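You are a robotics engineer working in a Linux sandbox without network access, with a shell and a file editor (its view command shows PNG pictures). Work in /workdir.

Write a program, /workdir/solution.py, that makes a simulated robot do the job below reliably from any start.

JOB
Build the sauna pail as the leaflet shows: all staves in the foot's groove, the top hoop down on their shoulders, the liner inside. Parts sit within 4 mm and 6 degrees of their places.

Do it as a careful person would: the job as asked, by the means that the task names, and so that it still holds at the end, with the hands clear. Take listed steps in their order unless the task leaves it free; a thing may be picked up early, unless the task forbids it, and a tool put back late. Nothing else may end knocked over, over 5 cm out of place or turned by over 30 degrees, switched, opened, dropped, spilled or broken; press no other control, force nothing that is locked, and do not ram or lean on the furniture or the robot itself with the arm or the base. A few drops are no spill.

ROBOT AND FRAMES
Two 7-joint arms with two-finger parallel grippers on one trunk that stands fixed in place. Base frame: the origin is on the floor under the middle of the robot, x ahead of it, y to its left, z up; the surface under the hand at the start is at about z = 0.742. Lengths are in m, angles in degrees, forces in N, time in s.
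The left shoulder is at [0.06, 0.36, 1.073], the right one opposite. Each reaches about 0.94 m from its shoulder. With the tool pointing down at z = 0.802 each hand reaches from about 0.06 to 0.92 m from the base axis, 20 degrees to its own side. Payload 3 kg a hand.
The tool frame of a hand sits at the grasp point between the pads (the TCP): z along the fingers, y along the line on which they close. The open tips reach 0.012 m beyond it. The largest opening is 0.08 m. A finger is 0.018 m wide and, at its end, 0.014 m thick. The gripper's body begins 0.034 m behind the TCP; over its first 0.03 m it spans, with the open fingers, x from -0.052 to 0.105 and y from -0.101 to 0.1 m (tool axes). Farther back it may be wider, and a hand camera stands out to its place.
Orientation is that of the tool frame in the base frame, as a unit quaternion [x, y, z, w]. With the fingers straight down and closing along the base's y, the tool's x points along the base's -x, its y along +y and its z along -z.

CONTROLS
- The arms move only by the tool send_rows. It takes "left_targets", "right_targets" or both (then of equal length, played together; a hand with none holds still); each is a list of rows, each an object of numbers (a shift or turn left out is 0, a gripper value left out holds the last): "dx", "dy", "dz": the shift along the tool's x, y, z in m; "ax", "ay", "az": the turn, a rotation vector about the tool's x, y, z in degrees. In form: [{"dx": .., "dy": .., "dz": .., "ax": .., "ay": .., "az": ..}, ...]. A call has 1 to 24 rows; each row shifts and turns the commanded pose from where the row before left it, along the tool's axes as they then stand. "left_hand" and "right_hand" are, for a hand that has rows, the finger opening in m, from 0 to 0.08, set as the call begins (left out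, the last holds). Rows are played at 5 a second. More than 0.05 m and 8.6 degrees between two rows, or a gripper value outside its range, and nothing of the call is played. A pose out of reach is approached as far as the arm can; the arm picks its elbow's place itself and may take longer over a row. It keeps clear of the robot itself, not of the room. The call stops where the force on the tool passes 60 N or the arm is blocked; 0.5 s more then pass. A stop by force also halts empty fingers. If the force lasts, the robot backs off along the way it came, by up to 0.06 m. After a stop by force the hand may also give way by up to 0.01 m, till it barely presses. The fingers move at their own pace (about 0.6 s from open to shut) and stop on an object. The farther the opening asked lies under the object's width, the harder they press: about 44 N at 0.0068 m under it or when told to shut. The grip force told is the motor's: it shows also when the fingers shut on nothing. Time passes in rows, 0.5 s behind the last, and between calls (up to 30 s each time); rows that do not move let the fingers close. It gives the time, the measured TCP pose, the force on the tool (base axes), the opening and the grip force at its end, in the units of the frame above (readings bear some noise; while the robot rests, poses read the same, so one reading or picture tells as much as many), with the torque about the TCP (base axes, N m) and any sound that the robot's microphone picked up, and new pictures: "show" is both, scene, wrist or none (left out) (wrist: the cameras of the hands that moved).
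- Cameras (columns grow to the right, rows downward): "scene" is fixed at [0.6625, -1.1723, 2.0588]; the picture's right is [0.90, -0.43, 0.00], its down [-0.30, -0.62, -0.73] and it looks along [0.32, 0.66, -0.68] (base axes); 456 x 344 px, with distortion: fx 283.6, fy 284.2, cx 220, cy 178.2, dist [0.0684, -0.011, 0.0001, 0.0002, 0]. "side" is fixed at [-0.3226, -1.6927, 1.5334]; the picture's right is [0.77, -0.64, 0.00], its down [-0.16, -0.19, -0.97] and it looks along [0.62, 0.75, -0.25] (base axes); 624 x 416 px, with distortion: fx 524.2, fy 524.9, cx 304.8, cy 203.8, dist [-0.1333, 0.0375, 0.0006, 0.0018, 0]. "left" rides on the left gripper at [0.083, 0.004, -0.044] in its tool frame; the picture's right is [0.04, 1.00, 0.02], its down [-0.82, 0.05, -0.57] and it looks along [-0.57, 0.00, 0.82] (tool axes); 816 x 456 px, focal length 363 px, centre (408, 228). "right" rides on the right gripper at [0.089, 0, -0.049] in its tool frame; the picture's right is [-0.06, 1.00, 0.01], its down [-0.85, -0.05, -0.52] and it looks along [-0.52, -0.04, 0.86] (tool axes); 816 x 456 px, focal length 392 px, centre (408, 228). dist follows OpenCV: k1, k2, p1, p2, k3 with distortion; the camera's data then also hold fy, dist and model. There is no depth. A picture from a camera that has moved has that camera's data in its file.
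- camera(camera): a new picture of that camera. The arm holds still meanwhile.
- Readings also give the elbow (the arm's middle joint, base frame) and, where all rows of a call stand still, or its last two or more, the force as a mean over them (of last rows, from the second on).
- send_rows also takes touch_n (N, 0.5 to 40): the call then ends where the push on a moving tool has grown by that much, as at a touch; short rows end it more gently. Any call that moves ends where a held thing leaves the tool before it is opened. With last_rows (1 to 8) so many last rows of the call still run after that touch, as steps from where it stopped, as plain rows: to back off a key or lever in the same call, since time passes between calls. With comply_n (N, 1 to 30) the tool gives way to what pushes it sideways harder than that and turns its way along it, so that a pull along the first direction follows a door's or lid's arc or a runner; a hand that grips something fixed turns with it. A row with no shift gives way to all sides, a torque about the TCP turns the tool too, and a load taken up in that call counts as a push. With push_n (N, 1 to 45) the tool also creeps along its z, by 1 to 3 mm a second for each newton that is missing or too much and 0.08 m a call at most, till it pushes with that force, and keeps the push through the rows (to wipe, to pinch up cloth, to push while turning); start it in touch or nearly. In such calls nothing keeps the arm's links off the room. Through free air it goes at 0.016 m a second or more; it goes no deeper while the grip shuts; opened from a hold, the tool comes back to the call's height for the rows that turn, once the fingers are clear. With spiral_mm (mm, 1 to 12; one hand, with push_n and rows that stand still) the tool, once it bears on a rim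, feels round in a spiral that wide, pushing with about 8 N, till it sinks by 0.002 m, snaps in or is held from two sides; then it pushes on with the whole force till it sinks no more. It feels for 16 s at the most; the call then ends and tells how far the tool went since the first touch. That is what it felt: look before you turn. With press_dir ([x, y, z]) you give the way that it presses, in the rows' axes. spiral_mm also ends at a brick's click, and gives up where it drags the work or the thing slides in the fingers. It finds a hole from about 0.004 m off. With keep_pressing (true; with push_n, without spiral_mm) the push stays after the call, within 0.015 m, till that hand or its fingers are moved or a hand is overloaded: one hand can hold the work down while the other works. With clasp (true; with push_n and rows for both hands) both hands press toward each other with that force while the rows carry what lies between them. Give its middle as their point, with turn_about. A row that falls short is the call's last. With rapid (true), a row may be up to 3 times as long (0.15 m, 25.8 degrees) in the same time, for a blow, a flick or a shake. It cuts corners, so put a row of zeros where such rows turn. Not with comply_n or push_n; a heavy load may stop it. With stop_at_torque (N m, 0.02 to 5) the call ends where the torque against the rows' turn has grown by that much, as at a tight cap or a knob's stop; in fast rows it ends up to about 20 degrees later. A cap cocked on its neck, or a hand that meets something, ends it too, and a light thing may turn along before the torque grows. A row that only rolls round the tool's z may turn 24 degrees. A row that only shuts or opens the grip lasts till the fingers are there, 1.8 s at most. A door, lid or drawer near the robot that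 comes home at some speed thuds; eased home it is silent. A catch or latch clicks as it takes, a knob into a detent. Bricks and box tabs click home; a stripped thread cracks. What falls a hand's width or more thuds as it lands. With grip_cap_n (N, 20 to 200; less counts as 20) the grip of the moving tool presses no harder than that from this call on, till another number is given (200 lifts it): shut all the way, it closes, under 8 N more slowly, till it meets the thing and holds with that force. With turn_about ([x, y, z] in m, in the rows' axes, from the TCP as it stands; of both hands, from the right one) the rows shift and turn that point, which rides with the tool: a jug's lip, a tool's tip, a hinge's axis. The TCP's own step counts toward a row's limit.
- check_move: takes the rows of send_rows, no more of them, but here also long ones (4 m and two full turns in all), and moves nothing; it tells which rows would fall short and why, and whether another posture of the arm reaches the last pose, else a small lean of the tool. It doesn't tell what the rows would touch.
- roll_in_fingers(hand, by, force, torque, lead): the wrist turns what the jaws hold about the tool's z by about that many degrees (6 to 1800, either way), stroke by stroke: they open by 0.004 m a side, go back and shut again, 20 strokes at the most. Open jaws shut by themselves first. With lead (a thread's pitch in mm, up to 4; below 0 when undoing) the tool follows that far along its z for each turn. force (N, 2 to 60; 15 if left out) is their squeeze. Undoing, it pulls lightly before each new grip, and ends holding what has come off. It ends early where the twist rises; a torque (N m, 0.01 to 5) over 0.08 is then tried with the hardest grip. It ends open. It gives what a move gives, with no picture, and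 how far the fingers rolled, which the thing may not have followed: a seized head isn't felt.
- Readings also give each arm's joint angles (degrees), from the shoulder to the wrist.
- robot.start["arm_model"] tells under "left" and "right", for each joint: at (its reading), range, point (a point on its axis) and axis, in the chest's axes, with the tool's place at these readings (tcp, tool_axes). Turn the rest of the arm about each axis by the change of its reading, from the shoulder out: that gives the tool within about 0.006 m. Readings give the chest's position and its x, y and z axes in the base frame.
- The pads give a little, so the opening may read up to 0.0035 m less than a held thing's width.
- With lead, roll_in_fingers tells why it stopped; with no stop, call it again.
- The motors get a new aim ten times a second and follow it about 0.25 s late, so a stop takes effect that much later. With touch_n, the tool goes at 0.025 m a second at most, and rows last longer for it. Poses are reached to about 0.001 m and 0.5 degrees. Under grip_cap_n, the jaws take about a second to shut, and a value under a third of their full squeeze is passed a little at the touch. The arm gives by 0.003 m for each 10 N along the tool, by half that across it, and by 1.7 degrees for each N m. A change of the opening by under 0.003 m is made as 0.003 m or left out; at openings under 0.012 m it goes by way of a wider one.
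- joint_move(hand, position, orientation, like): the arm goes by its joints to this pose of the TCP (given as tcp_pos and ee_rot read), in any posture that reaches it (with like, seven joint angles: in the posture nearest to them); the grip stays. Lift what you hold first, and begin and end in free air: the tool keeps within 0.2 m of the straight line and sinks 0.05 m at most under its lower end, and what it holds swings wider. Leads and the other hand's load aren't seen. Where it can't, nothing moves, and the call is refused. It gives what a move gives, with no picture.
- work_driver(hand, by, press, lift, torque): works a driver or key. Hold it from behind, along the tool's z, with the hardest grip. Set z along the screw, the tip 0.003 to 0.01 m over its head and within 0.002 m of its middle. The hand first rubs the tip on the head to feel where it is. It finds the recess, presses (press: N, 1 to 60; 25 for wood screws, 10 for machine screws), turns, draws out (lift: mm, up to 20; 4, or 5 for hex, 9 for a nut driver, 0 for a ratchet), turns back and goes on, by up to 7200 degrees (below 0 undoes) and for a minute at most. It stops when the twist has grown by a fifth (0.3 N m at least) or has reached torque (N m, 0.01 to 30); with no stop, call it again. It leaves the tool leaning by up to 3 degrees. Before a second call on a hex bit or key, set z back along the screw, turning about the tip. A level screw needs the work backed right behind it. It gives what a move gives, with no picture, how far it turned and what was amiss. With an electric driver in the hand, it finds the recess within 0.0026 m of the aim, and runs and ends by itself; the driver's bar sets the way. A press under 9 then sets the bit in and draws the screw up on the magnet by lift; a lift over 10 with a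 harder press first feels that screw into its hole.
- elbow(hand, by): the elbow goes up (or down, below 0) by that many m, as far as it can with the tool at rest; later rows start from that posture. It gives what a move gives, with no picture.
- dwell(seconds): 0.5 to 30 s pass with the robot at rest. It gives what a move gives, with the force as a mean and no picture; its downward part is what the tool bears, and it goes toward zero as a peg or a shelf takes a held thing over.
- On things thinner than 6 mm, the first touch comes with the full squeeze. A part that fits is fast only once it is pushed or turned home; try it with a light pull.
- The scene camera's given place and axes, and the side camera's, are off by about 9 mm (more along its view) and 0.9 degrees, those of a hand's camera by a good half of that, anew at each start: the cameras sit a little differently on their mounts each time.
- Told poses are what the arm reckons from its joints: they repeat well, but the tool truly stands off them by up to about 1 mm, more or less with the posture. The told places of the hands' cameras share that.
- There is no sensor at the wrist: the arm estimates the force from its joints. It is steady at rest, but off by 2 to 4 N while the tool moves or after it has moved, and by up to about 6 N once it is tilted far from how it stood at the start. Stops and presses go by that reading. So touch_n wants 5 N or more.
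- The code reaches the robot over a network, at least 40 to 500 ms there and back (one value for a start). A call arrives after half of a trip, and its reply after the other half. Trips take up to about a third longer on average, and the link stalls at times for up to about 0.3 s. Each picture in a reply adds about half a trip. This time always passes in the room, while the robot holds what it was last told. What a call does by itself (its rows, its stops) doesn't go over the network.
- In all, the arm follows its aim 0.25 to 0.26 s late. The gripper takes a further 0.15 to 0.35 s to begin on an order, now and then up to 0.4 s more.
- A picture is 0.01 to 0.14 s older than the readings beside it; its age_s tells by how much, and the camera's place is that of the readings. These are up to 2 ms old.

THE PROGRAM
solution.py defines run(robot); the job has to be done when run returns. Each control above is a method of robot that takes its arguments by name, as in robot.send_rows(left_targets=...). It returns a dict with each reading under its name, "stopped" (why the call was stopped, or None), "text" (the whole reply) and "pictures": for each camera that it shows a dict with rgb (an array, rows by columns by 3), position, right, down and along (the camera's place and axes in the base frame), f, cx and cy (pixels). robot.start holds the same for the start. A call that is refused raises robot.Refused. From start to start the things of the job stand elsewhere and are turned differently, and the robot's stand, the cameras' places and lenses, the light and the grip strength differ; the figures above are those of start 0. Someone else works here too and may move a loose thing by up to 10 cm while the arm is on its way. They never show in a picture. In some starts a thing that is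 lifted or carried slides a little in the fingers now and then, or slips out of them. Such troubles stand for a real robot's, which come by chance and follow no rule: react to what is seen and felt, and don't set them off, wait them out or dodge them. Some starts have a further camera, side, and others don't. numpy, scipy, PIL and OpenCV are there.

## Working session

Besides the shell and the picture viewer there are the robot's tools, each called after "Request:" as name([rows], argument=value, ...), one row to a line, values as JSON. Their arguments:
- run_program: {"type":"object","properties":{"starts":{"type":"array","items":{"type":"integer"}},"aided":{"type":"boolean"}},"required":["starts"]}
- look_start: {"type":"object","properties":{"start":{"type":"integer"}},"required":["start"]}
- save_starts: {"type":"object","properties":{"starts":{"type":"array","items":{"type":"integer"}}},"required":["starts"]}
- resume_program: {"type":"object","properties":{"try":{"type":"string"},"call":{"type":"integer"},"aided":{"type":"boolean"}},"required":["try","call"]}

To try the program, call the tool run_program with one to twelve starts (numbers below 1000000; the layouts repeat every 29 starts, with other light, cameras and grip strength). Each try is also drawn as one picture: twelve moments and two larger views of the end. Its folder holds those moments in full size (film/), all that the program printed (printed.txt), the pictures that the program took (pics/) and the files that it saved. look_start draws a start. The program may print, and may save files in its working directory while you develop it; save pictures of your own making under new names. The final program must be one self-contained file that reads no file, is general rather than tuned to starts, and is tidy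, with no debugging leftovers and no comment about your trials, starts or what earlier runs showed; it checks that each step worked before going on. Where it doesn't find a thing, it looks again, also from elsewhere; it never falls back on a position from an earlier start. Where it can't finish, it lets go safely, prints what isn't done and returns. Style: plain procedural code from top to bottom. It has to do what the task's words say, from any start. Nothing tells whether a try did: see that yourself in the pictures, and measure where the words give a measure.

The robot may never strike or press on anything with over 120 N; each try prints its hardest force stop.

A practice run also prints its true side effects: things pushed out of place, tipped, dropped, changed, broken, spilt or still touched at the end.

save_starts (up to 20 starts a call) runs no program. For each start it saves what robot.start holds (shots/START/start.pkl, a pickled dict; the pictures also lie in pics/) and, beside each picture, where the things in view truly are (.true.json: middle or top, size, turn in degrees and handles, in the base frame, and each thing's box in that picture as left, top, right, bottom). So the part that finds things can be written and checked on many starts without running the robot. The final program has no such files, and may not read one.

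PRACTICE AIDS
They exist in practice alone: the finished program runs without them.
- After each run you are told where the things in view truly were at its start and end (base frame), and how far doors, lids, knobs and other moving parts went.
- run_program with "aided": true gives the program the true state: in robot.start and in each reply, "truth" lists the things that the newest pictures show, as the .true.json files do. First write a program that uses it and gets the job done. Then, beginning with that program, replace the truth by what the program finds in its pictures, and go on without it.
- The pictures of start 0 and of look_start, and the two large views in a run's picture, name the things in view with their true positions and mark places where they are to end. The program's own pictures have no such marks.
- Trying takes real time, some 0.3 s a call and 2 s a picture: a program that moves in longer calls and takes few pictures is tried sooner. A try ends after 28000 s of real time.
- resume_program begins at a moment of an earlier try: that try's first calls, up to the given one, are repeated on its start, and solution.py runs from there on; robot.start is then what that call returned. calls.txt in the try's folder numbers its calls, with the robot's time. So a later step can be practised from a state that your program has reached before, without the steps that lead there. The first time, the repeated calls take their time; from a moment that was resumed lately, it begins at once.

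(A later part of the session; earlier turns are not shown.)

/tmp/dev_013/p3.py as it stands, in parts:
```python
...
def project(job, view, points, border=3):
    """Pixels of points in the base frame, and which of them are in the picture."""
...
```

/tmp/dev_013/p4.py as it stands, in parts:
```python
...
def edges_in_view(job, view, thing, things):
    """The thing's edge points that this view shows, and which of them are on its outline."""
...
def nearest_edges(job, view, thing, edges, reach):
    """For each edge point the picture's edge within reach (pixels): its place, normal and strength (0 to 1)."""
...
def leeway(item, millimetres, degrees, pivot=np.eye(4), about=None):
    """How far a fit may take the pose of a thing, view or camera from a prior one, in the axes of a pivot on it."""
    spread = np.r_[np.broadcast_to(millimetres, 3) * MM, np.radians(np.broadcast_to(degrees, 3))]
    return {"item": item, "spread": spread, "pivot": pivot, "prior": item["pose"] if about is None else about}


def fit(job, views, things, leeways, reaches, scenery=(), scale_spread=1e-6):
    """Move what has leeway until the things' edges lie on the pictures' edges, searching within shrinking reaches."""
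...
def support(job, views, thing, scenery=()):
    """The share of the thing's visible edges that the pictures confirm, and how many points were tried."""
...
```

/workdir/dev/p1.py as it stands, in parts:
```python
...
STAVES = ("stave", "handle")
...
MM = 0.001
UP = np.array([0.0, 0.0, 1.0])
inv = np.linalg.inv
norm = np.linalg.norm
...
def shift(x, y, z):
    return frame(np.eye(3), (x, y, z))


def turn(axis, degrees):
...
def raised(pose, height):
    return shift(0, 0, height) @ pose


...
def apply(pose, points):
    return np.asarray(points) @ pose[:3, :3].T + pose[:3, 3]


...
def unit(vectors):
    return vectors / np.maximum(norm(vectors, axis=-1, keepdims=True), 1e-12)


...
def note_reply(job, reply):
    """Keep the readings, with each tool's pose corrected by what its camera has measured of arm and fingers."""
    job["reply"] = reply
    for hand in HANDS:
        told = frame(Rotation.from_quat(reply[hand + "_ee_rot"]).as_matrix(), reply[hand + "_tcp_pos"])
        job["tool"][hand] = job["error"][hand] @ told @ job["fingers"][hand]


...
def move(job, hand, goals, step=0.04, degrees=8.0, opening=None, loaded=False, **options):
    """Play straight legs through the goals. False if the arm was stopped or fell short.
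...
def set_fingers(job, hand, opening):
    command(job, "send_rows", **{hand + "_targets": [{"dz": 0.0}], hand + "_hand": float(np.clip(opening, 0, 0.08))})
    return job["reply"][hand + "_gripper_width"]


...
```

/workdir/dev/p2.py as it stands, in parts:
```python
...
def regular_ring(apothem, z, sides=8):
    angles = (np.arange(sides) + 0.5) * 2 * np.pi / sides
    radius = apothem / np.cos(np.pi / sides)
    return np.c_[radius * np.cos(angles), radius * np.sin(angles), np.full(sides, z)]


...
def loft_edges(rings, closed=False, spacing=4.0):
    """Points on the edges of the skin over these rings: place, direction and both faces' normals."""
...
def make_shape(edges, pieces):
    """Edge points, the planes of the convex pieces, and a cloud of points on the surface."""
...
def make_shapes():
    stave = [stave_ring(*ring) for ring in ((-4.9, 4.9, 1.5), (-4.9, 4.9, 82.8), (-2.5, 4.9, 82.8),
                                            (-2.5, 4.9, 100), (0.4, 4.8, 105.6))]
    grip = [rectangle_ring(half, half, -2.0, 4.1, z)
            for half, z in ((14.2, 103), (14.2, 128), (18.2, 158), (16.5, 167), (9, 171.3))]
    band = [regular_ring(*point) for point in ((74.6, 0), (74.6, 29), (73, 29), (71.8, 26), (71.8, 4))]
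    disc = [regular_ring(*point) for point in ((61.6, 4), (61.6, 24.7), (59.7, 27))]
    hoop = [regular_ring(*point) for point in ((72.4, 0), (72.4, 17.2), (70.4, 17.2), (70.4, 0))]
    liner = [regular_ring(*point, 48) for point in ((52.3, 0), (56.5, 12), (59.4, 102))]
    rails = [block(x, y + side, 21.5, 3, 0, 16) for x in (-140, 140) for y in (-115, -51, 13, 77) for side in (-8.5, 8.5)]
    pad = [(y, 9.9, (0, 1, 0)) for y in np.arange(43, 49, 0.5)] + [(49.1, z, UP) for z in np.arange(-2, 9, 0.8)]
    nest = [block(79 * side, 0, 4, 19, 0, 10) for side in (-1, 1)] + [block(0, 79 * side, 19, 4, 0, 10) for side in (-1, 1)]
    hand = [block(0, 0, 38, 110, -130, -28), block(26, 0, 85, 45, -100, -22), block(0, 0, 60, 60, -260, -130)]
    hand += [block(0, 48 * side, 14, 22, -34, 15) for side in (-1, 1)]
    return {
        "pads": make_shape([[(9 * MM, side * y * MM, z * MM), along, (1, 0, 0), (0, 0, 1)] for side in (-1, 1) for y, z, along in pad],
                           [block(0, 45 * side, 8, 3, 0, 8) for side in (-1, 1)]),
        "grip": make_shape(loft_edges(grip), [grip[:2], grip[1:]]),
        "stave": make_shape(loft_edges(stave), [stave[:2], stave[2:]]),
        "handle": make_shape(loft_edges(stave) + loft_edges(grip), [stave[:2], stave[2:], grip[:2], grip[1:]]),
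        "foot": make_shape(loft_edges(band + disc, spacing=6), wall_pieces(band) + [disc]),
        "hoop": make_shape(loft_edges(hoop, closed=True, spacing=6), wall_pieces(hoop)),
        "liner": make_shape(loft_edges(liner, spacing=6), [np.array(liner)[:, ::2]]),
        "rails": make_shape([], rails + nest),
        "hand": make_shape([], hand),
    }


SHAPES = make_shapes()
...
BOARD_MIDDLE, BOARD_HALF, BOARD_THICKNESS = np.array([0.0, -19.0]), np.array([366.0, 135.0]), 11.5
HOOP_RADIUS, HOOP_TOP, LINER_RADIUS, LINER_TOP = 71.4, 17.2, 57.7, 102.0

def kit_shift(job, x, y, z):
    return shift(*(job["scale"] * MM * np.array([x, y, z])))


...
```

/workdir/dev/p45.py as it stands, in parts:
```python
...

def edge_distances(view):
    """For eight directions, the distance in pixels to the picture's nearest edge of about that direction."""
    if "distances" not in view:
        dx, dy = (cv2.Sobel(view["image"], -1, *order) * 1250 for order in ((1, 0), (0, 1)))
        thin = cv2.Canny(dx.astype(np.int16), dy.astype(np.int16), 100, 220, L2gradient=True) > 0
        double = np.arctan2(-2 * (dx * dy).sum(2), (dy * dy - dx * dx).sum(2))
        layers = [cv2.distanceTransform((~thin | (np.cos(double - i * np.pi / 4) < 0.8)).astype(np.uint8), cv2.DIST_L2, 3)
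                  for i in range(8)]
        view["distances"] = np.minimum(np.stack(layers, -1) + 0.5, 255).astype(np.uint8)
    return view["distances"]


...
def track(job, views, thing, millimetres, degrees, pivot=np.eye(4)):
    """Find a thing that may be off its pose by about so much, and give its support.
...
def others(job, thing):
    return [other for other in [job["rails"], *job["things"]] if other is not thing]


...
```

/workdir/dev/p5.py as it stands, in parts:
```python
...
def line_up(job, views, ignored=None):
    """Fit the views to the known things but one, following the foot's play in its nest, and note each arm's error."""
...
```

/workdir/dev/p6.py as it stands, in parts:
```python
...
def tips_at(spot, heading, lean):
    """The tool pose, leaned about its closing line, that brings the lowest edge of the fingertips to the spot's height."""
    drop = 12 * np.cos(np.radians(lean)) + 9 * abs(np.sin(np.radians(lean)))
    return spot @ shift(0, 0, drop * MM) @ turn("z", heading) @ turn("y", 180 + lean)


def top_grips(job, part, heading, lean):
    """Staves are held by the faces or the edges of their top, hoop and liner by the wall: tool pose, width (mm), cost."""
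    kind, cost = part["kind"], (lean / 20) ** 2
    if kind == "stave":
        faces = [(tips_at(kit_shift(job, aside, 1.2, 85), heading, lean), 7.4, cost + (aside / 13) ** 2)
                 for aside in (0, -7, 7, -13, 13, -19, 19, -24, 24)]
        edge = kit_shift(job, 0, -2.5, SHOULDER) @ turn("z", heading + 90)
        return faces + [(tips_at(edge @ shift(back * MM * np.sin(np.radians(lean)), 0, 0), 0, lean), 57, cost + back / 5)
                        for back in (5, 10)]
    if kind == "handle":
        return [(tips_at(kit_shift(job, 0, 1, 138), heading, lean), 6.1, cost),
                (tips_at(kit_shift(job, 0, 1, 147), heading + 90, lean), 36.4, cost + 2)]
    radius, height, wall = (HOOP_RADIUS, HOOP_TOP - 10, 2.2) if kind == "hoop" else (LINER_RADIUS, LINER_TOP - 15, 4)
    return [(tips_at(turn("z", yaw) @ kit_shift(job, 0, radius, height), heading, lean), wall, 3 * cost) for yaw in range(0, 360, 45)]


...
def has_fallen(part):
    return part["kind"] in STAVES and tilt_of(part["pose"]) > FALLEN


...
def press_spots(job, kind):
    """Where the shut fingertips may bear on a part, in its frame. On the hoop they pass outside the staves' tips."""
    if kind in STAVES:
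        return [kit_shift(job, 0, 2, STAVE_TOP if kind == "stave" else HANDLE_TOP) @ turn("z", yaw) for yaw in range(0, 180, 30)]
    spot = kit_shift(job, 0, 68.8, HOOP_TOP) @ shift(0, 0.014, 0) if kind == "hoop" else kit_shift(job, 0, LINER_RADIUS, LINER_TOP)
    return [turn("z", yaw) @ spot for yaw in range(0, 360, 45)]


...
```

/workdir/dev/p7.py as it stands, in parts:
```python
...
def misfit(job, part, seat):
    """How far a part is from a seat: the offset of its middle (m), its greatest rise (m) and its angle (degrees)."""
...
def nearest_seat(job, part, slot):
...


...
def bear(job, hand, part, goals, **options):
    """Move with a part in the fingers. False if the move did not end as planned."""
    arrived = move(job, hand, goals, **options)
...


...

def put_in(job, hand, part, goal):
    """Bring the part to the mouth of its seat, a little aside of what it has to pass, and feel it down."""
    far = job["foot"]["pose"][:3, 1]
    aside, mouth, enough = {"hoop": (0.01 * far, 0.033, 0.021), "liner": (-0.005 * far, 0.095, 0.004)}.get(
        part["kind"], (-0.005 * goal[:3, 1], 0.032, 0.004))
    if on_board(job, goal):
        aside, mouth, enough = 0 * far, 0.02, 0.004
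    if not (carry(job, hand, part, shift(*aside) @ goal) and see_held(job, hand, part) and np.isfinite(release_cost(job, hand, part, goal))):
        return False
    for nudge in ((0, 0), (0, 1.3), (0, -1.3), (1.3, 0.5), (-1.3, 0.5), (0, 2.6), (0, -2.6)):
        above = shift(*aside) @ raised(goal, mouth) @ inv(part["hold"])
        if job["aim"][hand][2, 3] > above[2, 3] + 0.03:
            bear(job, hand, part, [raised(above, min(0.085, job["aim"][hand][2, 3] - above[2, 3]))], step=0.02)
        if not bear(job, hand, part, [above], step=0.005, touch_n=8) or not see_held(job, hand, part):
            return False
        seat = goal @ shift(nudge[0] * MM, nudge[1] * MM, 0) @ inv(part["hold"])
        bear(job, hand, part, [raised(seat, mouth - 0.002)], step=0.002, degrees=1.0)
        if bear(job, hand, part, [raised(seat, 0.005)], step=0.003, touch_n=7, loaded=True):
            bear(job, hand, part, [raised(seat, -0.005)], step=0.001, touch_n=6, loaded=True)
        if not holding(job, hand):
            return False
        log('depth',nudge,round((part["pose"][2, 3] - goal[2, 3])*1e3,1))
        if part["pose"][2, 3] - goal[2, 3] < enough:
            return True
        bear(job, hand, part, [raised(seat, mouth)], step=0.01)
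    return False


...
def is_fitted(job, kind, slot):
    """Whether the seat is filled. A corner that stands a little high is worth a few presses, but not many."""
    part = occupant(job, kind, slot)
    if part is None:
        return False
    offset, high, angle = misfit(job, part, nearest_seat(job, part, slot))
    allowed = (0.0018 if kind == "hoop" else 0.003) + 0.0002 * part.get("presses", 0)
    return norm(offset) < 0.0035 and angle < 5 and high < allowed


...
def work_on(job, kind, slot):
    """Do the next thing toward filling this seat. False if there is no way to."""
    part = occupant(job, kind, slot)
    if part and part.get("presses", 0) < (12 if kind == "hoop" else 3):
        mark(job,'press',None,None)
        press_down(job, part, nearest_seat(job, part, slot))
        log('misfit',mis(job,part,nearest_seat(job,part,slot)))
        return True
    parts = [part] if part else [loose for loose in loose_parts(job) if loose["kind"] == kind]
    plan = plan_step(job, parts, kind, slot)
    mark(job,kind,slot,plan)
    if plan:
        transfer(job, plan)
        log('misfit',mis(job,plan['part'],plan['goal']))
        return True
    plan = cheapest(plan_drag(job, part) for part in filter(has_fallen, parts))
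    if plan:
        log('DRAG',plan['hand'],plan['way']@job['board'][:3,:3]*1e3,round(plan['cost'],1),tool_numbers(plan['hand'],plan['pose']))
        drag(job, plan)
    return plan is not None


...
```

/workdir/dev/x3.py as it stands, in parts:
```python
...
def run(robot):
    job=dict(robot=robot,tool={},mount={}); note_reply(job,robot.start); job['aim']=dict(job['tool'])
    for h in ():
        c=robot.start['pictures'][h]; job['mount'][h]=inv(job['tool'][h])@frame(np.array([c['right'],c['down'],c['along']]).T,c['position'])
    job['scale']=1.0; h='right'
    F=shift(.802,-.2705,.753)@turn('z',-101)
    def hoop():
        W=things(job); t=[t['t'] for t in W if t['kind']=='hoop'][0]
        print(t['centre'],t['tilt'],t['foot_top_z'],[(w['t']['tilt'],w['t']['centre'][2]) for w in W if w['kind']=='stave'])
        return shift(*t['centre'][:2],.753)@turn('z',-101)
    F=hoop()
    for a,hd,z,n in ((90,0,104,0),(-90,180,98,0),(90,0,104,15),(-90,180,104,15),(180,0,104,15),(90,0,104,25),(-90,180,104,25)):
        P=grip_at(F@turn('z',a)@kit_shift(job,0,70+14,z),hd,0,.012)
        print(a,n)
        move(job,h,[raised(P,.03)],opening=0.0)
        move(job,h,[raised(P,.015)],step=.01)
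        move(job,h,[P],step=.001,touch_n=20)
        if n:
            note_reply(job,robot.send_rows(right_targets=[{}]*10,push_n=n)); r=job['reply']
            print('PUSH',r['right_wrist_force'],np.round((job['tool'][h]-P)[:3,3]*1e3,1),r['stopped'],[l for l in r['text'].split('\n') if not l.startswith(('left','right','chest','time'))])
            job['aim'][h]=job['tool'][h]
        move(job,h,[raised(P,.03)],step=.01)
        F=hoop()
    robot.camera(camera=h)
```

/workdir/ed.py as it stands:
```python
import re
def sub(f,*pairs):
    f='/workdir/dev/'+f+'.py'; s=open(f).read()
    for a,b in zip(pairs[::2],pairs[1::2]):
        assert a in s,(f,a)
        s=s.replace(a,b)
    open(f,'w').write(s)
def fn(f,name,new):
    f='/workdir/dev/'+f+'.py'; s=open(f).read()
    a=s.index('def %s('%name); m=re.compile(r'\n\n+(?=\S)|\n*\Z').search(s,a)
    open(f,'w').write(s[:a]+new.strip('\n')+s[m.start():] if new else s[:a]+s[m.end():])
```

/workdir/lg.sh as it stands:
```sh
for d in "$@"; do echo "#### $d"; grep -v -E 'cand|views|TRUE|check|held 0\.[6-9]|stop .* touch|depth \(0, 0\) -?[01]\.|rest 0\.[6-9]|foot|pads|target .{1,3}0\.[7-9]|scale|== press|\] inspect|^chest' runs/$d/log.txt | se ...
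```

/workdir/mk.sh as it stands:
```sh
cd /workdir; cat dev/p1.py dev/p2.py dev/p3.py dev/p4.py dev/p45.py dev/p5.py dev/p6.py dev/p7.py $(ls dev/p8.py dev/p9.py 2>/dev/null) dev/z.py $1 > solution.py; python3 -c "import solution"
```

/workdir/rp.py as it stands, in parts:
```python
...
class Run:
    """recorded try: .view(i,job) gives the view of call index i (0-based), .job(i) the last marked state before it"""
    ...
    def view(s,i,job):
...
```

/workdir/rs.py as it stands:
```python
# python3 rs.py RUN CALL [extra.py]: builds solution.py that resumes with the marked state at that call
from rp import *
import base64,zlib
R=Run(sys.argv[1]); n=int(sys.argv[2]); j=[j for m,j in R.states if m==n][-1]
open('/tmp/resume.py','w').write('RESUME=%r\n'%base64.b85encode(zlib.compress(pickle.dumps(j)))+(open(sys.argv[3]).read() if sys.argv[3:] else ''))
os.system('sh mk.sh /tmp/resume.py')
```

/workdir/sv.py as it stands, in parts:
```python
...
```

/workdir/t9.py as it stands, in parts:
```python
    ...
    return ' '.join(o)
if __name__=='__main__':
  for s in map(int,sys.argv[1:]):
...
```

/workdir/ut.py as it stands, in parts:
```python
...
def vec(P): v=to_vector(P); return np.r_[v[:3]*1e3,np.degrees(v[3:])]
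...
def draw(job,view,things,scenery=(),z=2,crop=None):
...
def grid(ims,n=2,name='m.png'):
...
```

```bash
cd /workdir && cat > t30.py <<'E'
from rp import *
import ut
log=lambda *a:None
ut.log=log
def liner(prof):
    rings=[regular_ring(*p,48) for p in prof]
    SHAPES['liner']=make_shape(loft_edges(rings,spacing=6),[np.array(rings[:-2])[:,::2]])
if __name__=='__main__':
  liner([(52.3,0),(56.5,12),(59.4,102),(56.9,102),(56.6,92)])
  ims=[]
  for s in (11,3):
    R=Run(f'017_start{s}')
    n=[int(l[1:l.index(']')]) for l in open(R.d+'/log.txt') if '===== liner' in l][-1]
    job=R.job(n); job['reply']=None
    cams=[i for i in R.cams if i>n]
    part=[t for t in job['things'] if t['kind']=='liner'][0]
    V=[line_up(job,[R.view(i,job)])[0] for i in cams[:2]]
    fit(job,V,[part],[leeway(part,(1,1,.2),.1)],(4,3,2),others(job,part))
    print(support(job,V,part,others(job,part)),vec(inv(job['board'])@part['pose']))
    ims+=[draw(job,V[1],[part],others(job,part),2)]
  grid(ims,1)
E
python3 t30.py
```

```text
(0.6201548733349374, 186.0) [320.56  17.37  -0.47   0.05  -0.17   2.06]
(0.550878008810572, 215.5) [ 261.41 -147.41    0.82    0.15   -0.56   -3.62]
```

View /workdir/m.png

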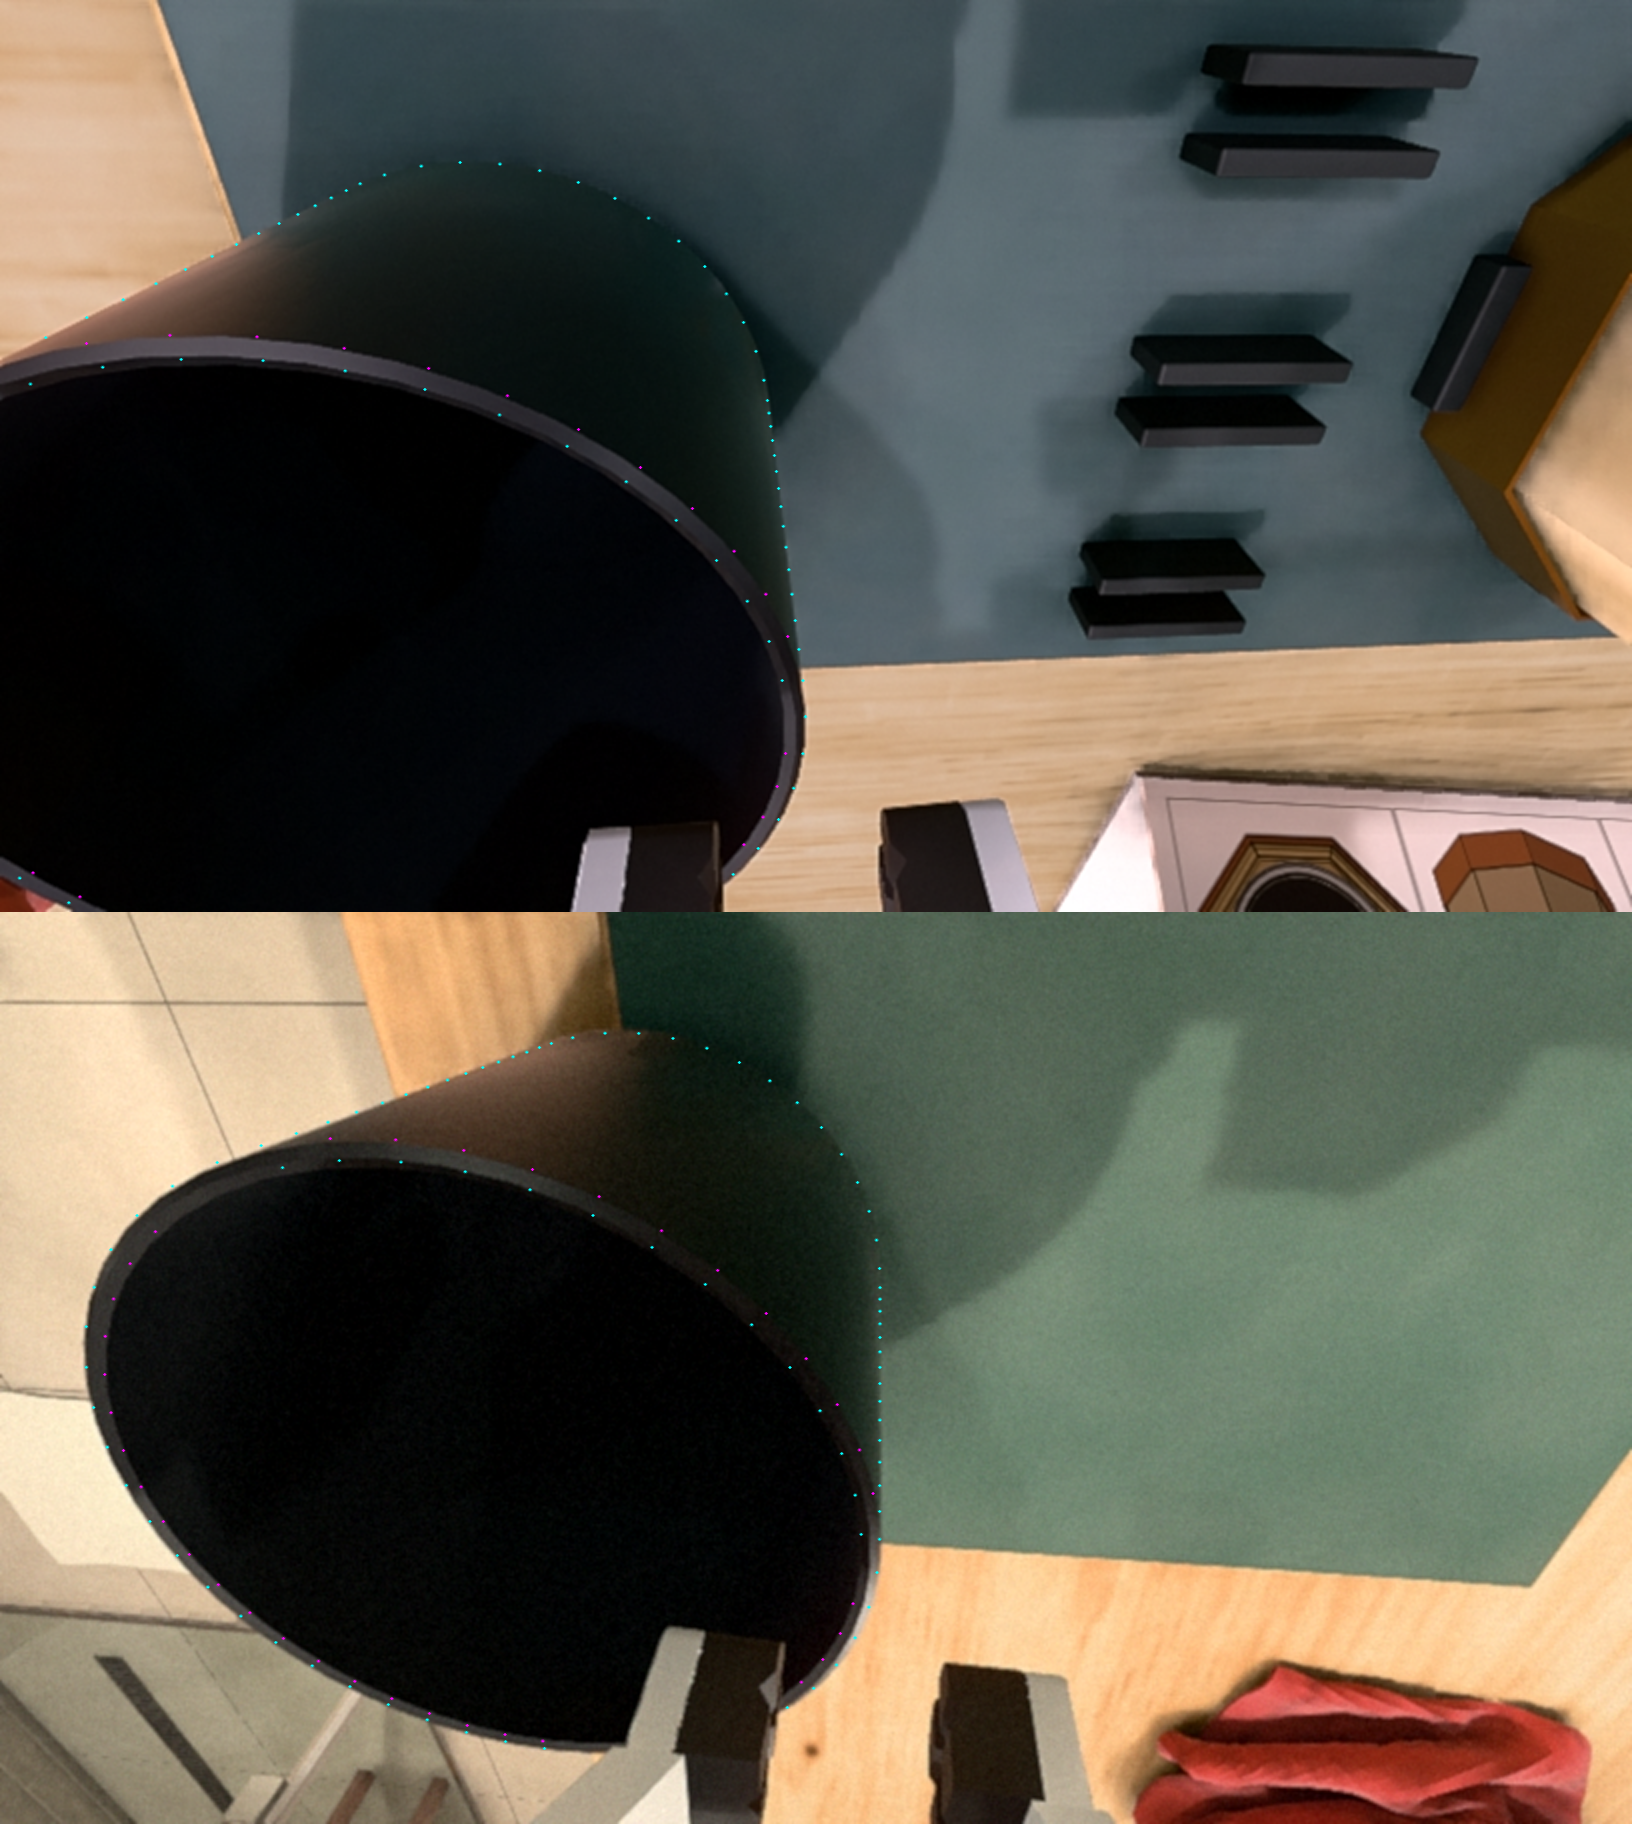

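```bash
cd /workdir && cat > t31.py <<'E'
from t30 import *
from scipy.optimize import minimize
D=[]
for s in (0,3,4,5,6,7,8,11,13,14,15,16):
    R=Run(f'017_start{s}')
    n=[int(l[1:l.index(']')]) for l in open(R.d+'/log.txt') if '===== liner' in l][-1]
    m=[int(l[1:l.index(']')]) for l in open(R.d+'/log.txt') if '===== inspect' in l][-1]
    for k,c in ((n,2),(m,3)):
        job=R.job(k); cams=[i for i in R.cams if i>k]
        part=[t for t in job['things'] if t['kind']=='liner'][0]
        V=[line_up(job,[R.view(i,job)],part if c==3 else None)[0] for i in cams[:c]]
        for v in V:
            for key in ('rgb','distances','green','light'): v.pop(key,None)
        D.append((job,V,part,[t for t in others(job,part)] if c==3 else []))
def prof(p): return [(p[0],0),(p[1],p[6]),(p[2],p[3]),(p[4],p[5]),(p[4]-.3,92)]
p=np.array([52.3,56.5,59.4,101.5,56.3,101.5,12])
for it in range(4):
    liner(prof(p)); A=[];b=[];S=[]
    for job,V,part,sc in D:
        t=dict(part); fit(job,V,[t],[leeway(t,(1.5,1.5,.3),.2)],(4,3,2),sc); S.append(support(job,V,t,sc)[0])
        for v in V:
            e,o=edges_in_view(job,v,t,[t,*sc]); f,ac,st=nearest_edges(job,v,t,e,3)
            P=e[:,0]/MM; r=norm(P[:,:2],axis=1); rad=np.c_[unit(P[:,:2]),0*r]
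            px=lambda Q:project(job,v,apply(t['pose'],job['scale']*MM*Q))[0]
            miss=((f-px(P))*ac).sum(1); dr=((px(P+rad)-px(P))*ac).sum(1); dz=((px(P+UP)-px(P))*ac).sum(1)
            J=np.zeros((len(P),7)); z=P[:,2]
            top=z>100.3; inn=top&(r<58); out=top&~inn; w=np.clip((z-p[6])/(101-p[6]),0,1); u=np.clip(z/p[6],0,1)
            J[:,0]=dr*(1-u); J[:,1]=dr*u*(1-w)*~top; J[:,2]=dr*w*~inn; J[:,3]=dz*out; J[:,4]=dr*inn; J[:,5]=dz*inn; J[:,6]=dz*(abs(z-p[6])<.1)
            k=np.sqrt(st)/(1+(miss/1.2)**2); A.append(J*k[:,None]); b.append(miss*k)
    A=np.vstack(A);b=np.concatenate(b); A[:,3]+=A[:,5]; A[:,5]=0
    d=np.linalg.solve(A.T@A+np.eye(7),A.T@b); d[5]=d[3]; print(p,np.mean(S[::2]).round(3),np.mean(S[1::2]).round(3),d); p=p+1.5*d
E
python3 t31.py
```

```text
[ 52.3  56.5  59.4 101.5  56.3 101.5  12. ] 0.713 0.731 [ 0.18  0.18 -0.01  0.11  0.1   0.11 -0.16]
[ 52.57  56.77  59.38 101.67  56.45 101.67  11.76] 0.768 0.768 [ 0.08  0.06  0.03  0.03  0.02  0.03 -0.16]
[ 52.7   56.86  59.43 101.71  56.48 101.71  11.52] 0.772 0.782 [ 0.03  0.03  0.02  0.01  0.01  0.01 -0.09]
[ 52.74  56.91  59.45 101.73  56.5  101.73  11.38] 0.772 0.788 [ 0.03  0.02  0.01  0.    0.01  0.   -0.05]
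```

```bash
cd /workdir && cat > t32.py <<'E'
from t30 import *
liner([(52.8,0),(56.9,11.3),(59.45,101.7),(56.5,101.7),(56.2,92)])
for s in (0,3,4,5,6,7,8,11,13,14,15,16):
    R=Run(f'017_start{s}')
    n=[int(l[1:l.index(']')]) for l in open(R.d+'/log.txt') if '===== liner' in l][-1]
    job=R.job(n); cams=[i for i in R.cams if i>n]
    part=[t for t in job['things'] if t['kind']=='liner'][0]
    V=[line_up(job,[R.view(i,job)])[0] for i in cams[:2]]
    fit(job,V,[part],[leeway(part,(.7,.7,.3),(.1,.1,.7))],(4,3,2),others(job,part))
    note_reply(job,R.rec[cams[1]+1][2]); hold=inv(job['tool']['right'])@part['pose']; y=hold[1,3]; hold[1,3]=np.sign(y)*job['scale']*57.7*MM
    out=[s,round(R.rec[cams[1]+2][2]['right_gripper_width']*1e3,1),round(y*1e3/job['scale'],1)]
    h0=hold
    for k in (2,4):
        V=line_up(job,[R.view(i,job) for i in cams[k:k+2]],part); tool=V[0]['pose']; part['pose']=tool@hold
        q=track(job,V,part,(2.5,.6,2.5),(1.5,3,1),inv(hold)); hold=inv(tool)@part['pose']; out+=[round(q,2),vec(hold@inv(h0)).round(1)]
    rel=[i for i in range(cams[5],cams[6]) if 'right_hand' in R.rec[i][1]][0]
    note_reply(job,R.rec[rel-1][2]); T=job['tool']['right']; part['pose']=T@hold; seat=nearest_seat(job,part,None)
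    mid=lambda P:(apply(P,[0,0,.051])-apply(seat,[0,0,.051]))@T[:3,:3]*1e3*(1,np.sign(y),1)
    out+=['pred',mid(part['pose']).round(1),R.rec[rel-1][2]['right_wrist_force']]
    V=line_up(job,[R.view(i,job) for i in cams[6:11]],part); q=track(job,V,part,2,1); out+=['rest',round(q,2),mid(part['pose']).round(1)]
    print(' '.join(' '.join(map(str,out)).split()))
E
python3 t32.py
```

```text
0 2.3 57.9 0.63 [-1.3 -0.6 -2.7 1.8 0.3 0.2] 0.62 [-1.6 -0.7 -1.8 1.9 0.8 0.2] pred [-0.6 0.9 -1.9] [-0.4, -0.5, 0.1] rest 0.83 [-1.1 1.1 -0.1]
3 2.4 -57.6 0.5 [-2.2 0.8 2. -1.7 0.4 -0.4] 0.59 [-2.2 0.9 2.1 -1.9 0.5 -0.5] pred [ 0. 0.5 -1.4] [1.5, -2.1, 1.2] rest 0.71 [0.2 1.3 0.7]
4 3.4 -58.7 0.51 [ 2.3 0.6 -1. -1.3 -0.7 0.3] 0.6 [ 2.3 0.7 -1.2 -1.5 -0.8 0.4] pred [-0.5 0.2 -1.3] [1.0, 0.0, 1.5] rest 0.76 [-0.3 0.5 1.1]
5 2.3 -57.4 0.7 [ 0.2 0.9 -0.9 -1.6 -0.3 0. ] 0.76 [ 0.2 1. -1. -1.8 -0.2 0. ] pred [-0.5 1.2 -1.6] [0.1, -0.2, 0.7] rest 0.82 [-0.9 1.7 0.1]
6 3.4 -57.8 0.78 [ 2.3 0.5 0.1 -1.6 -0.4 0.3] 0.73 [ 2.5 0.7 -0.4 -1.8 -0.6 0.4] pred [ 1.3 0.2 -0.3] [-0.4, -1.2, 0.8] rest 0.88 [ 1.2 0.5 -0.8]
7 3.5 57.5 0.79 [ 1.1 -0.6 0.3 1.5 -0.2 -0.1] 0.73 [ 1.6 -0.8 -0.3 1.5 -0.5 -0.1] pred [-0.2 1.6 -0.8] [0.3, -0.1, 0.7] rest 0.86 [-0.2 2. -0.3]
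8 2.9 -58.5 0.61 [-1.2 0.4 -1.1 -1.9 -0.1 -0.4] 0.69 [-1. 0.7 -1.6 -1.9 -0.3 -0.4] pred [ 0.1 1. -1.1] [-0.5, 0.7, 2.9] rest 0.83 [-0.8 2.1 0. ]
11 2.9 -57.4 0.68 [-0.4 0.4 -1.5 -2.2 -0.3 -0.1] 0.71 [-0.3 0.7 -1.5 -2. -0.3 -0.2] pred [-1.8 1.9 -1.4] [0.4, -0.8, -0.6] rest 0.82 [-2.2 2.5 0.3]
13 4.0 -58.6 0.75 [ 1.1 0.3 -0.8 -1.6 0.1 0.1] 0.7 [ 1.2 0.3 -0.9 -1.7 -0. 0.1] pred [-0. 3. -0.7] [-0.6, -0.8, 2.1] rest 0.71 [0.2 1.4 0.3]
14 2.7 58.1 0.71 [-2.7 -0.8 0.3 1.7 0.1 0.4] 0.65 [-2.7 -0.9 0.3 1.7 0.1 0.4] pred [-2.6 1.2 0.2] [2.0, -2.7, 1.7] rest 0.81 [-2.6 1.6 0.4]
15 2.5 -58.4 0.53 [-0. -0. 0.6 0.2 -1.1 -0. ] 0.68 [ 0.4 0.9 -1.2 -1.5 -0.7 0. ] pred [ 0.9 0.6 -1.9] [-1.3, 0.8, 1.2] rest 0.74 [0.6 1.1 0.3]
16 3.7 -58.2 0.68 [-0.7 0.8 -0.1 -1.8 0.2 -0.4] 0.74 [-0.5 0.8 -0.2 -2. 0.2 -0.5] pred [-0.6 1.9 -1.2] [1.0, -1.2, 0.4] rest 0.77 [-2.2 2.8 -1.1]
```

```bash
cd /workdir && for a in "14 403-411" "11 383-391" "16 430-438" "8 377-385"; do set -- $a; python3 sv.py 017_start$1 0.3 $2; done
```

```text
405 send_ r [4] [0.6827, -0.2641, 0.9773] 0.0027 53.8 [-1.5, -2.2, -0.8] 
406 send_ r [24, 7] [0.6834, -0.2639, 0.9076] 0.0027 53.5 [1.7, -2.8, -0.3] 
407 send_ r [6, 7] [0.6836, -0.2641, 0.8898] 0.0027 54.2 [1.5, -1.2, 0.3] 
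408 send_ r [11, 6] [0.6848, -0.2638, 0.8849] 0.0027 54.1 [2.0, -2.7, 1.7] stopped in row 11 (right hand): the force on the t
409 send_ r [1, 0.014] [0.6848, -0.2638, 0.8849] 0.0137 0.1 [2.0, -2.8, 1.6] 
410 send_ r [3] [0.6834, -0.2649, 0.9146] 0.0137 0.1 [1.2, -2.7, 0.0] 
411 send_ r [2] [0.6835, -0.2643, 0.983] 0.0137 0.0 [-0.6, -3.2, -0.5] 
385 send_ r [3] [0.7095, -0.049, 0.9746] 0.0029 33.1 [1.1, 0.7, -1.9] 
386 send_ r [24, 7] [0.7106, -0.0485, 0.9042] 0.0029 32.8 [1.2, 0.3, -1.1] 
387 send_ r [6, 7] [0.7107, -0.0486, 0.8874] 0.0029 32.8 [0.4, -0.7, -1.6] 
388 send_ r [11, 6] [0.7111, -0.0474, 0.8829] 0.0029 32.8 [0.4, -0.8, -0.6] stopped in row 10 (right hand): the force on the t
389 send_ r [1, 0.014] [0.7111, -0.0474, 0.8828] 0.0139 0.0 [0.3, -0.9, -0.8] 
390 send_ r [3] [0.7096, -0.0487, 0.9127] 0.0139 0.0 [1.4, 0.4, -1.3] 
391 send_ r [2] [0.7092, -0.0484, 0.979] 0.0139 0.0 [0.7, 0.6, -1.1] 
432 send_ r [3] [0.7858, -0.0387, 0.9742] 0.0037 51.9 [1.4, -2.2, -3.2] 
433 send_ r [24, 7] [0.7852, -0.0383, 0.9031] 0.0037 52.1 [0.2, -0.7, -0.5] 
434 send_ r [6, 7] [0.7854, -0.0383, 0.8858] 0.0037 52.0 [2.8, -0.3, -2.9] 
435 send_ r [11, 6] [0.7857, -0.0377, 0.8817] 0.0037 52.4 [1.0, -1.2, 0.4] stopped in row 8 (right hand): the force on the to
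436 send_ r [1, 0.014] [0.7847, -0.0383, 0.8818] 0.0136 0.2 [0.4, 0.2, -0.8] 
437 send_ r [4] [0.7854, -0.0397, 0.9115] 0.0136 0.0 [1.5, -1.8, -1.7] 
438 send_ r [2] [0.7855, -0.0399, 0.977] 0.0136 0.0 [0.0, -0.6, -2.2] 
379 send_ r [3] [0.7406, -0.2766, 0.973] 0.0029 32.8 [-2.2, 1.0, 1.8] 
380 send_ r [24, 7] [0.7395, -0.2763, 0.9036] 0.0029 32.7 [-1.1, 1.4, 1.9] 
381 send_ r [6, 7] [0.7397, -0.2764, 0.8858] 0.0029 32.9 [-0.3, 0.6, 2.1] 
382 send_ r [11, 6] [0.7403, -0.2754, 0.8811] 0.0029 32.3 [-0.5, 0.7, 2.9] stopped in row 10 (right hand): the force on the t
383 send_ r [1, 0.014] [0.7403, -0.2754, 0.8811] 0.014 0.1 [-0.3, 0.7, 3.1] 
384 send_ r [3] [0.7399, -0.2773, 0.9109] 0.014 0.1 [-0.7, 0.4, 0.8] 
385 send_ r [2] [0.7401, -0.2774, 0.9852] 0.014 0.0 [-1.0, -0.5, 1.4] 
```

```bash
cd /workdir && cp -r dev dev_bak3 && cat > e1.py <<'E'
from ed import *
sub('p2','''for point in ((52.3, 0), (56.5, 12), (59.4, 102))]''','''for point in ((52.8, 0), (56.9, 11.3), (59.45, 101.7), (56.5, 101.7), (56.2, 92))]''',
 '[np.array(liner)[:, ::2]]','[np.array(liner)[:3, ::2]]')
sub('p6','''    radius, height, wall = (HOOP_RADIUS, HOOP_TOP - 10, 2.2) if kind == "hoop" else (LINER_RADIUS, LINER_TOP - 15, 4)
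    return [(tips_at(turn("z", yaw) @ kit_shift(job, 0, radius, height), heading, lean), wall, 3 * cost) for yaw in range(0, 360, 45)]''',
'''    if kind == "hoop":
        spot, wall = kit_shift(job, 0, HOOP_RADIUS, HOOP_TOP - 10), 2.2
    else:
        spot, wall = kit_shift(job, 0, LINER_RADIUS, LINER_TOP - 13) @ turn("x", -LINER_TAPER), 4
    return [(tips_at(turn("z", yaw) @ spot, heading, lean), wall, 3 * cost) for yaw in range(0, 360, 45)]''',
'''    spot = kit_shift(job, 0, 68.8, HOOP_TOP) @ shift(0, 0.014, 0) if kind == "hoop" else kit_shift(job, 0, LINER_RADIUS, LINER_TOP)
    return [turn("z", yaw) @ spot for yaw in range(0, 360, 45)]''',
'''    return [turn("z", yaw) @ kit_shift(job, 0, 68.8, HOOP_TOP) @ shift(0, 0.014, 0) for yaw in range(0, 360, 45)]''')
sub('p2','HOOP_RADIUS, HOOP_TOP, LINER_RADIUS, LINER_TOP = 71.4, 17.2, 57.7, 102.0','HOOP_RADIUS, HOOP_TOP = 71.4, 17.2\nLINER_RADIUS, LINER_TOP, LINER_TAPER = 57.3, 102.0, 1.7')
sub('p7','''def put_in(''','''def centre(job, hand, part, goal):
    """The liner has play in the pail: ease it off the floor and bring it to the middle."""
    lift = 0.0015
    for _ in range(4):
        offset = goal[:2, :2] @ misfit(job, part, goal)[0][:2]
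        if norm(offset) > 0.0006:
            bear(job, hand, part, [shift(*-0.8 * offset, lift) @ job["aim"][hand]], loaded=True)
            lift = 0.0
        log('centre',offset*1e3)


def put_in(''','''        if part["pose"][2, 3] - goal[2, 3] < enough:
            return True''','''        if part["pose"][2, 3] - goal[2, 3] < enough:
            if part["kind"] == "liner":
                centre(job, hand, part, goal)
            return True''',
'''    return norm(offset) < 0.0035 and angle < 5 and high < allowed''','''    return norm(offset) < (0.0028 if kind == "liner" else 0.0035) and angle < 5 and high < allowed''',
'''< (12 if kind == "hoop" else 3):''','''< {"hoop": 12, "liner": 0}.get(kind, 3):''')
E
python3 e1.py && python3 rs.py 017_start11 367
```

```text
(no output)
```

Request:
resume_program(try="017_start11", call=367, aided=true)

```text
start 11: the program ran to its end; ended at 675 s after 47 calls; force stops 0; side effects: none; picture: runs/019_start11/film.png
truly, at the start (base frame, m): long handle stave middle [0.626, 0.094, 0.843], turned 101.0 degrees; pail stave middle [0.845, -0.195, 0.81], turned -91.0 degrees; pail stave middle [0.779, -0.201, 0.81], turned -90.0 degrees; pail stave middle [0.713, -0.194, 0.81], turned 89.0 degrees; pail stave middle [0.647, -0.193, 0.81], turned 89.0 degrees; pail stave middle [0.83, 0.074, 0.81], turned -89.0 degrees; pail stave middle [0.717, 0.095, 0.81], turned 89.0 degrees; pail stave middle [0.783, 0.094, 0.81], turned -91.0 degrees; copper top hoop middle [0.728, 0.292, 0.764], turned -119.0 degrees; black pail liner middle [0.781, -0.369, 0.808], turned 11.0 degrees; folded blue t-shirt middle [0.679, -0.753, 0.774], turned -89.0 degrees; folded yellow t-shirt middle [0.689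, -0.749, 0.753], turned -92.0 degrees; pail foot middle [0.768, -0.05, 0.77], turned -91.0 degrees; pail work board middle [0.748, -0.05, 0.758], turned -91.0 degrees
truly, at the end (base frame, m): long handle stave middle [0.837, -0.05, 0.847], turned 89.0 degrees; pail stave middle [0.768, 0.019, 0.814], turned 179.0 degrees; pail stave middle [0.72, -0.098, 0.814], turned -46.0 degrees; pail stave middle [0.816, -0.099, 0.814], turned 45.0 degrees; pail stave middle [0.768, -0.119, 0.814], turned 0.0 degrees; pail stave middle [0.72, -0.001, 0.814], turned -136.0 degrees; pail stave middle [0.817, -0.001, 0.814], turned 134.0 degrees; pail stave middle [0.699, -0.049, 0.814], turned -91.0 degrees; copper top hoop middle [0.767, -0.05, 0.853], turned -1.0 degrees; black pail liner middle [0.769, -0.049, 0.836], turned 100.0 degrees; folded blue t-shirt middle [0.679, -0.753, 0.774], turned -89.0 degrees
The pail is built.
```

```bash
cd /workdir && grep -v -E "views|inspect" runs/019_start11/log.txt | sed -E 's/  +/ /g; s/\[ /[/g' | cut -c1-200; cat dev/x4.py; ls *.py
```

```text
[0] scale 1.0371305614392647 [array([-0.8 , -1.8 , -1.01, 0.28, -0.25, -0.24]), array([0.64, -5.23, -3.5 , -0. , -0.13, -0.53])]
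[9] check li 0.77/80/0.2
[9] ===== liner None right w 4 cost 0.7 [321. 17. 2.] [0.78 -0.31 0.86 1.25 -1.88 -0.15] [0.71 -0.05 0.89 89.05 -0. -1.72]
[12] check li 0.77/112/0.1
[15] check li 0.76/78/0.2
[15] target [0.78 189.5 ]
[15] TRUE before grasp err [0.93 0.35 -0.89] yaw -9.8 tilt 0.2 0
[22] TRUE held, predicted err [2.06 0.04 0.47] yaw -11.0 tilt 0.2 0
[22] held 0.73 [0.21 0.63 -0.91 -0.3 -0.33 -0.13] [0.71 55. ] [0.65 30. ]
[22] TRUE held, seen err [1.14 0.25 0.06] yaw -10.9 tilt 0.6 0
[27] TRUE held, predicted err [1.14 -0.21 0.98] yaw -10.9 tilt 0.2 0
[27] held 0.73 [0. 0.2 0.11 0.06 0.18 -0.13] [0.72 55. ] [0.7 75.5]
[27] TRUE held, seen err [0.99 -0.24 0.92] yaw -10.7 tilt 0.3 0
[31] stop r 649.6 stopped in row 11 (right hand): touch [0.5, -0.9, -1.0] 0.0025 
[31] depth (0, 0) 0.3
[31] centre [-0.26 -0.25]
[31] centre [-0.26 -0.25]
[31] centre [-0.26 -0.25]
[31] centre [-0.26 -0.25]
[37] rest 0.8 [0.81 94. ] [0.73 79.5 ]
[37] TRUE rest err [-0.01 -0.23 -0.63] yaw -10.8 tilt 0.2 0
[37] misfit [0.2 -0.3 -0.1 0.2]
[46] check
[46] ===== end
[46] OPEN []
import pickle
LOG=[]
_mv=make_view
def make_view(job,camera,picture):
    v=_mv(job,camera,picture)
    LOG.append(dict(camera=camera,picture=picture,tool=dict(job['tool']),reply={k:x for k,x in job['reply'].items() if k!='pictures'}))
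    return v
def run(robot):
    job=dict(robot=robot,tool={},mount={},correction={},parked=set()); note_reply(job,robot.start); job['aim']=dict(job['tool'])
    V={c:make_view(job,c,p) for c,p in robot.start['pictures'].items()}
    for h in HANDS: job['mount'][h]=inv(job['tool'][h])@V[h]['told']
    job['board']=find_board(job,V.values())
    for h in HANDS: survey(job,h)
    pickle.dump(LOG,open('views.pkl','wb'))
e1.py
ed.py
jj.py
lib.py
mon.py
rp.py
rs.py
solution.py
sv.py
t1.py
t10.py
t11.py
t12.py
t13.py
t14.py
t15.py
t16.py
t17.py
t18.py
t19.py
t2.py
t20.py
t21.py
t22.py
t23.py
t3.py
t30.py
t31.py
t32.py
t4.py
t5.py
t6.py
t7.py
t8.py
t9.py
tr.py
ut.py
```

```bash
cd /workdir && cat > dev/x5.py <<'E'
SEED=0
_take_hold=take_hold; PICKS=[0]
def take_hold(job,part,grip):
    ok=_take_hold(job,part,grip)
    if ok and part['kind'] in STAVES and not has_fallen(part):
        rng=np.random.default_rng(int(job['robot'].start['left_tcp_pos'][0]*1e4)+SEED)
        n=rng.choice([0,0,0,2,3,4,5,6,7]); side=rng.choice([-1,1])
        if PICKS[0]==n:
            hand=grip['hand']; log('TIPPING',part['kind'],side,vec(inv(job['board'])@part['pose']))
            bear(job,hand,part,[raised(job['aim'][hand],0.025)],step=0.01)
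            goal=part['pose']@shift(0,side*0.012*rng.random(),0)@turn('x',side*9)@inv(part['hold'])
            bear(job,hand,part,[goal],step=.01)
            move(job,hand,[goal,goal,raised(goal,0.02)],opening=grip['width']+0.03,step=.005); set_fingers(job,hand,0)
        PICKS[0]+=1
    return ok
E
sh mk.sh dev/x5.py
```

```text
(no output)
```

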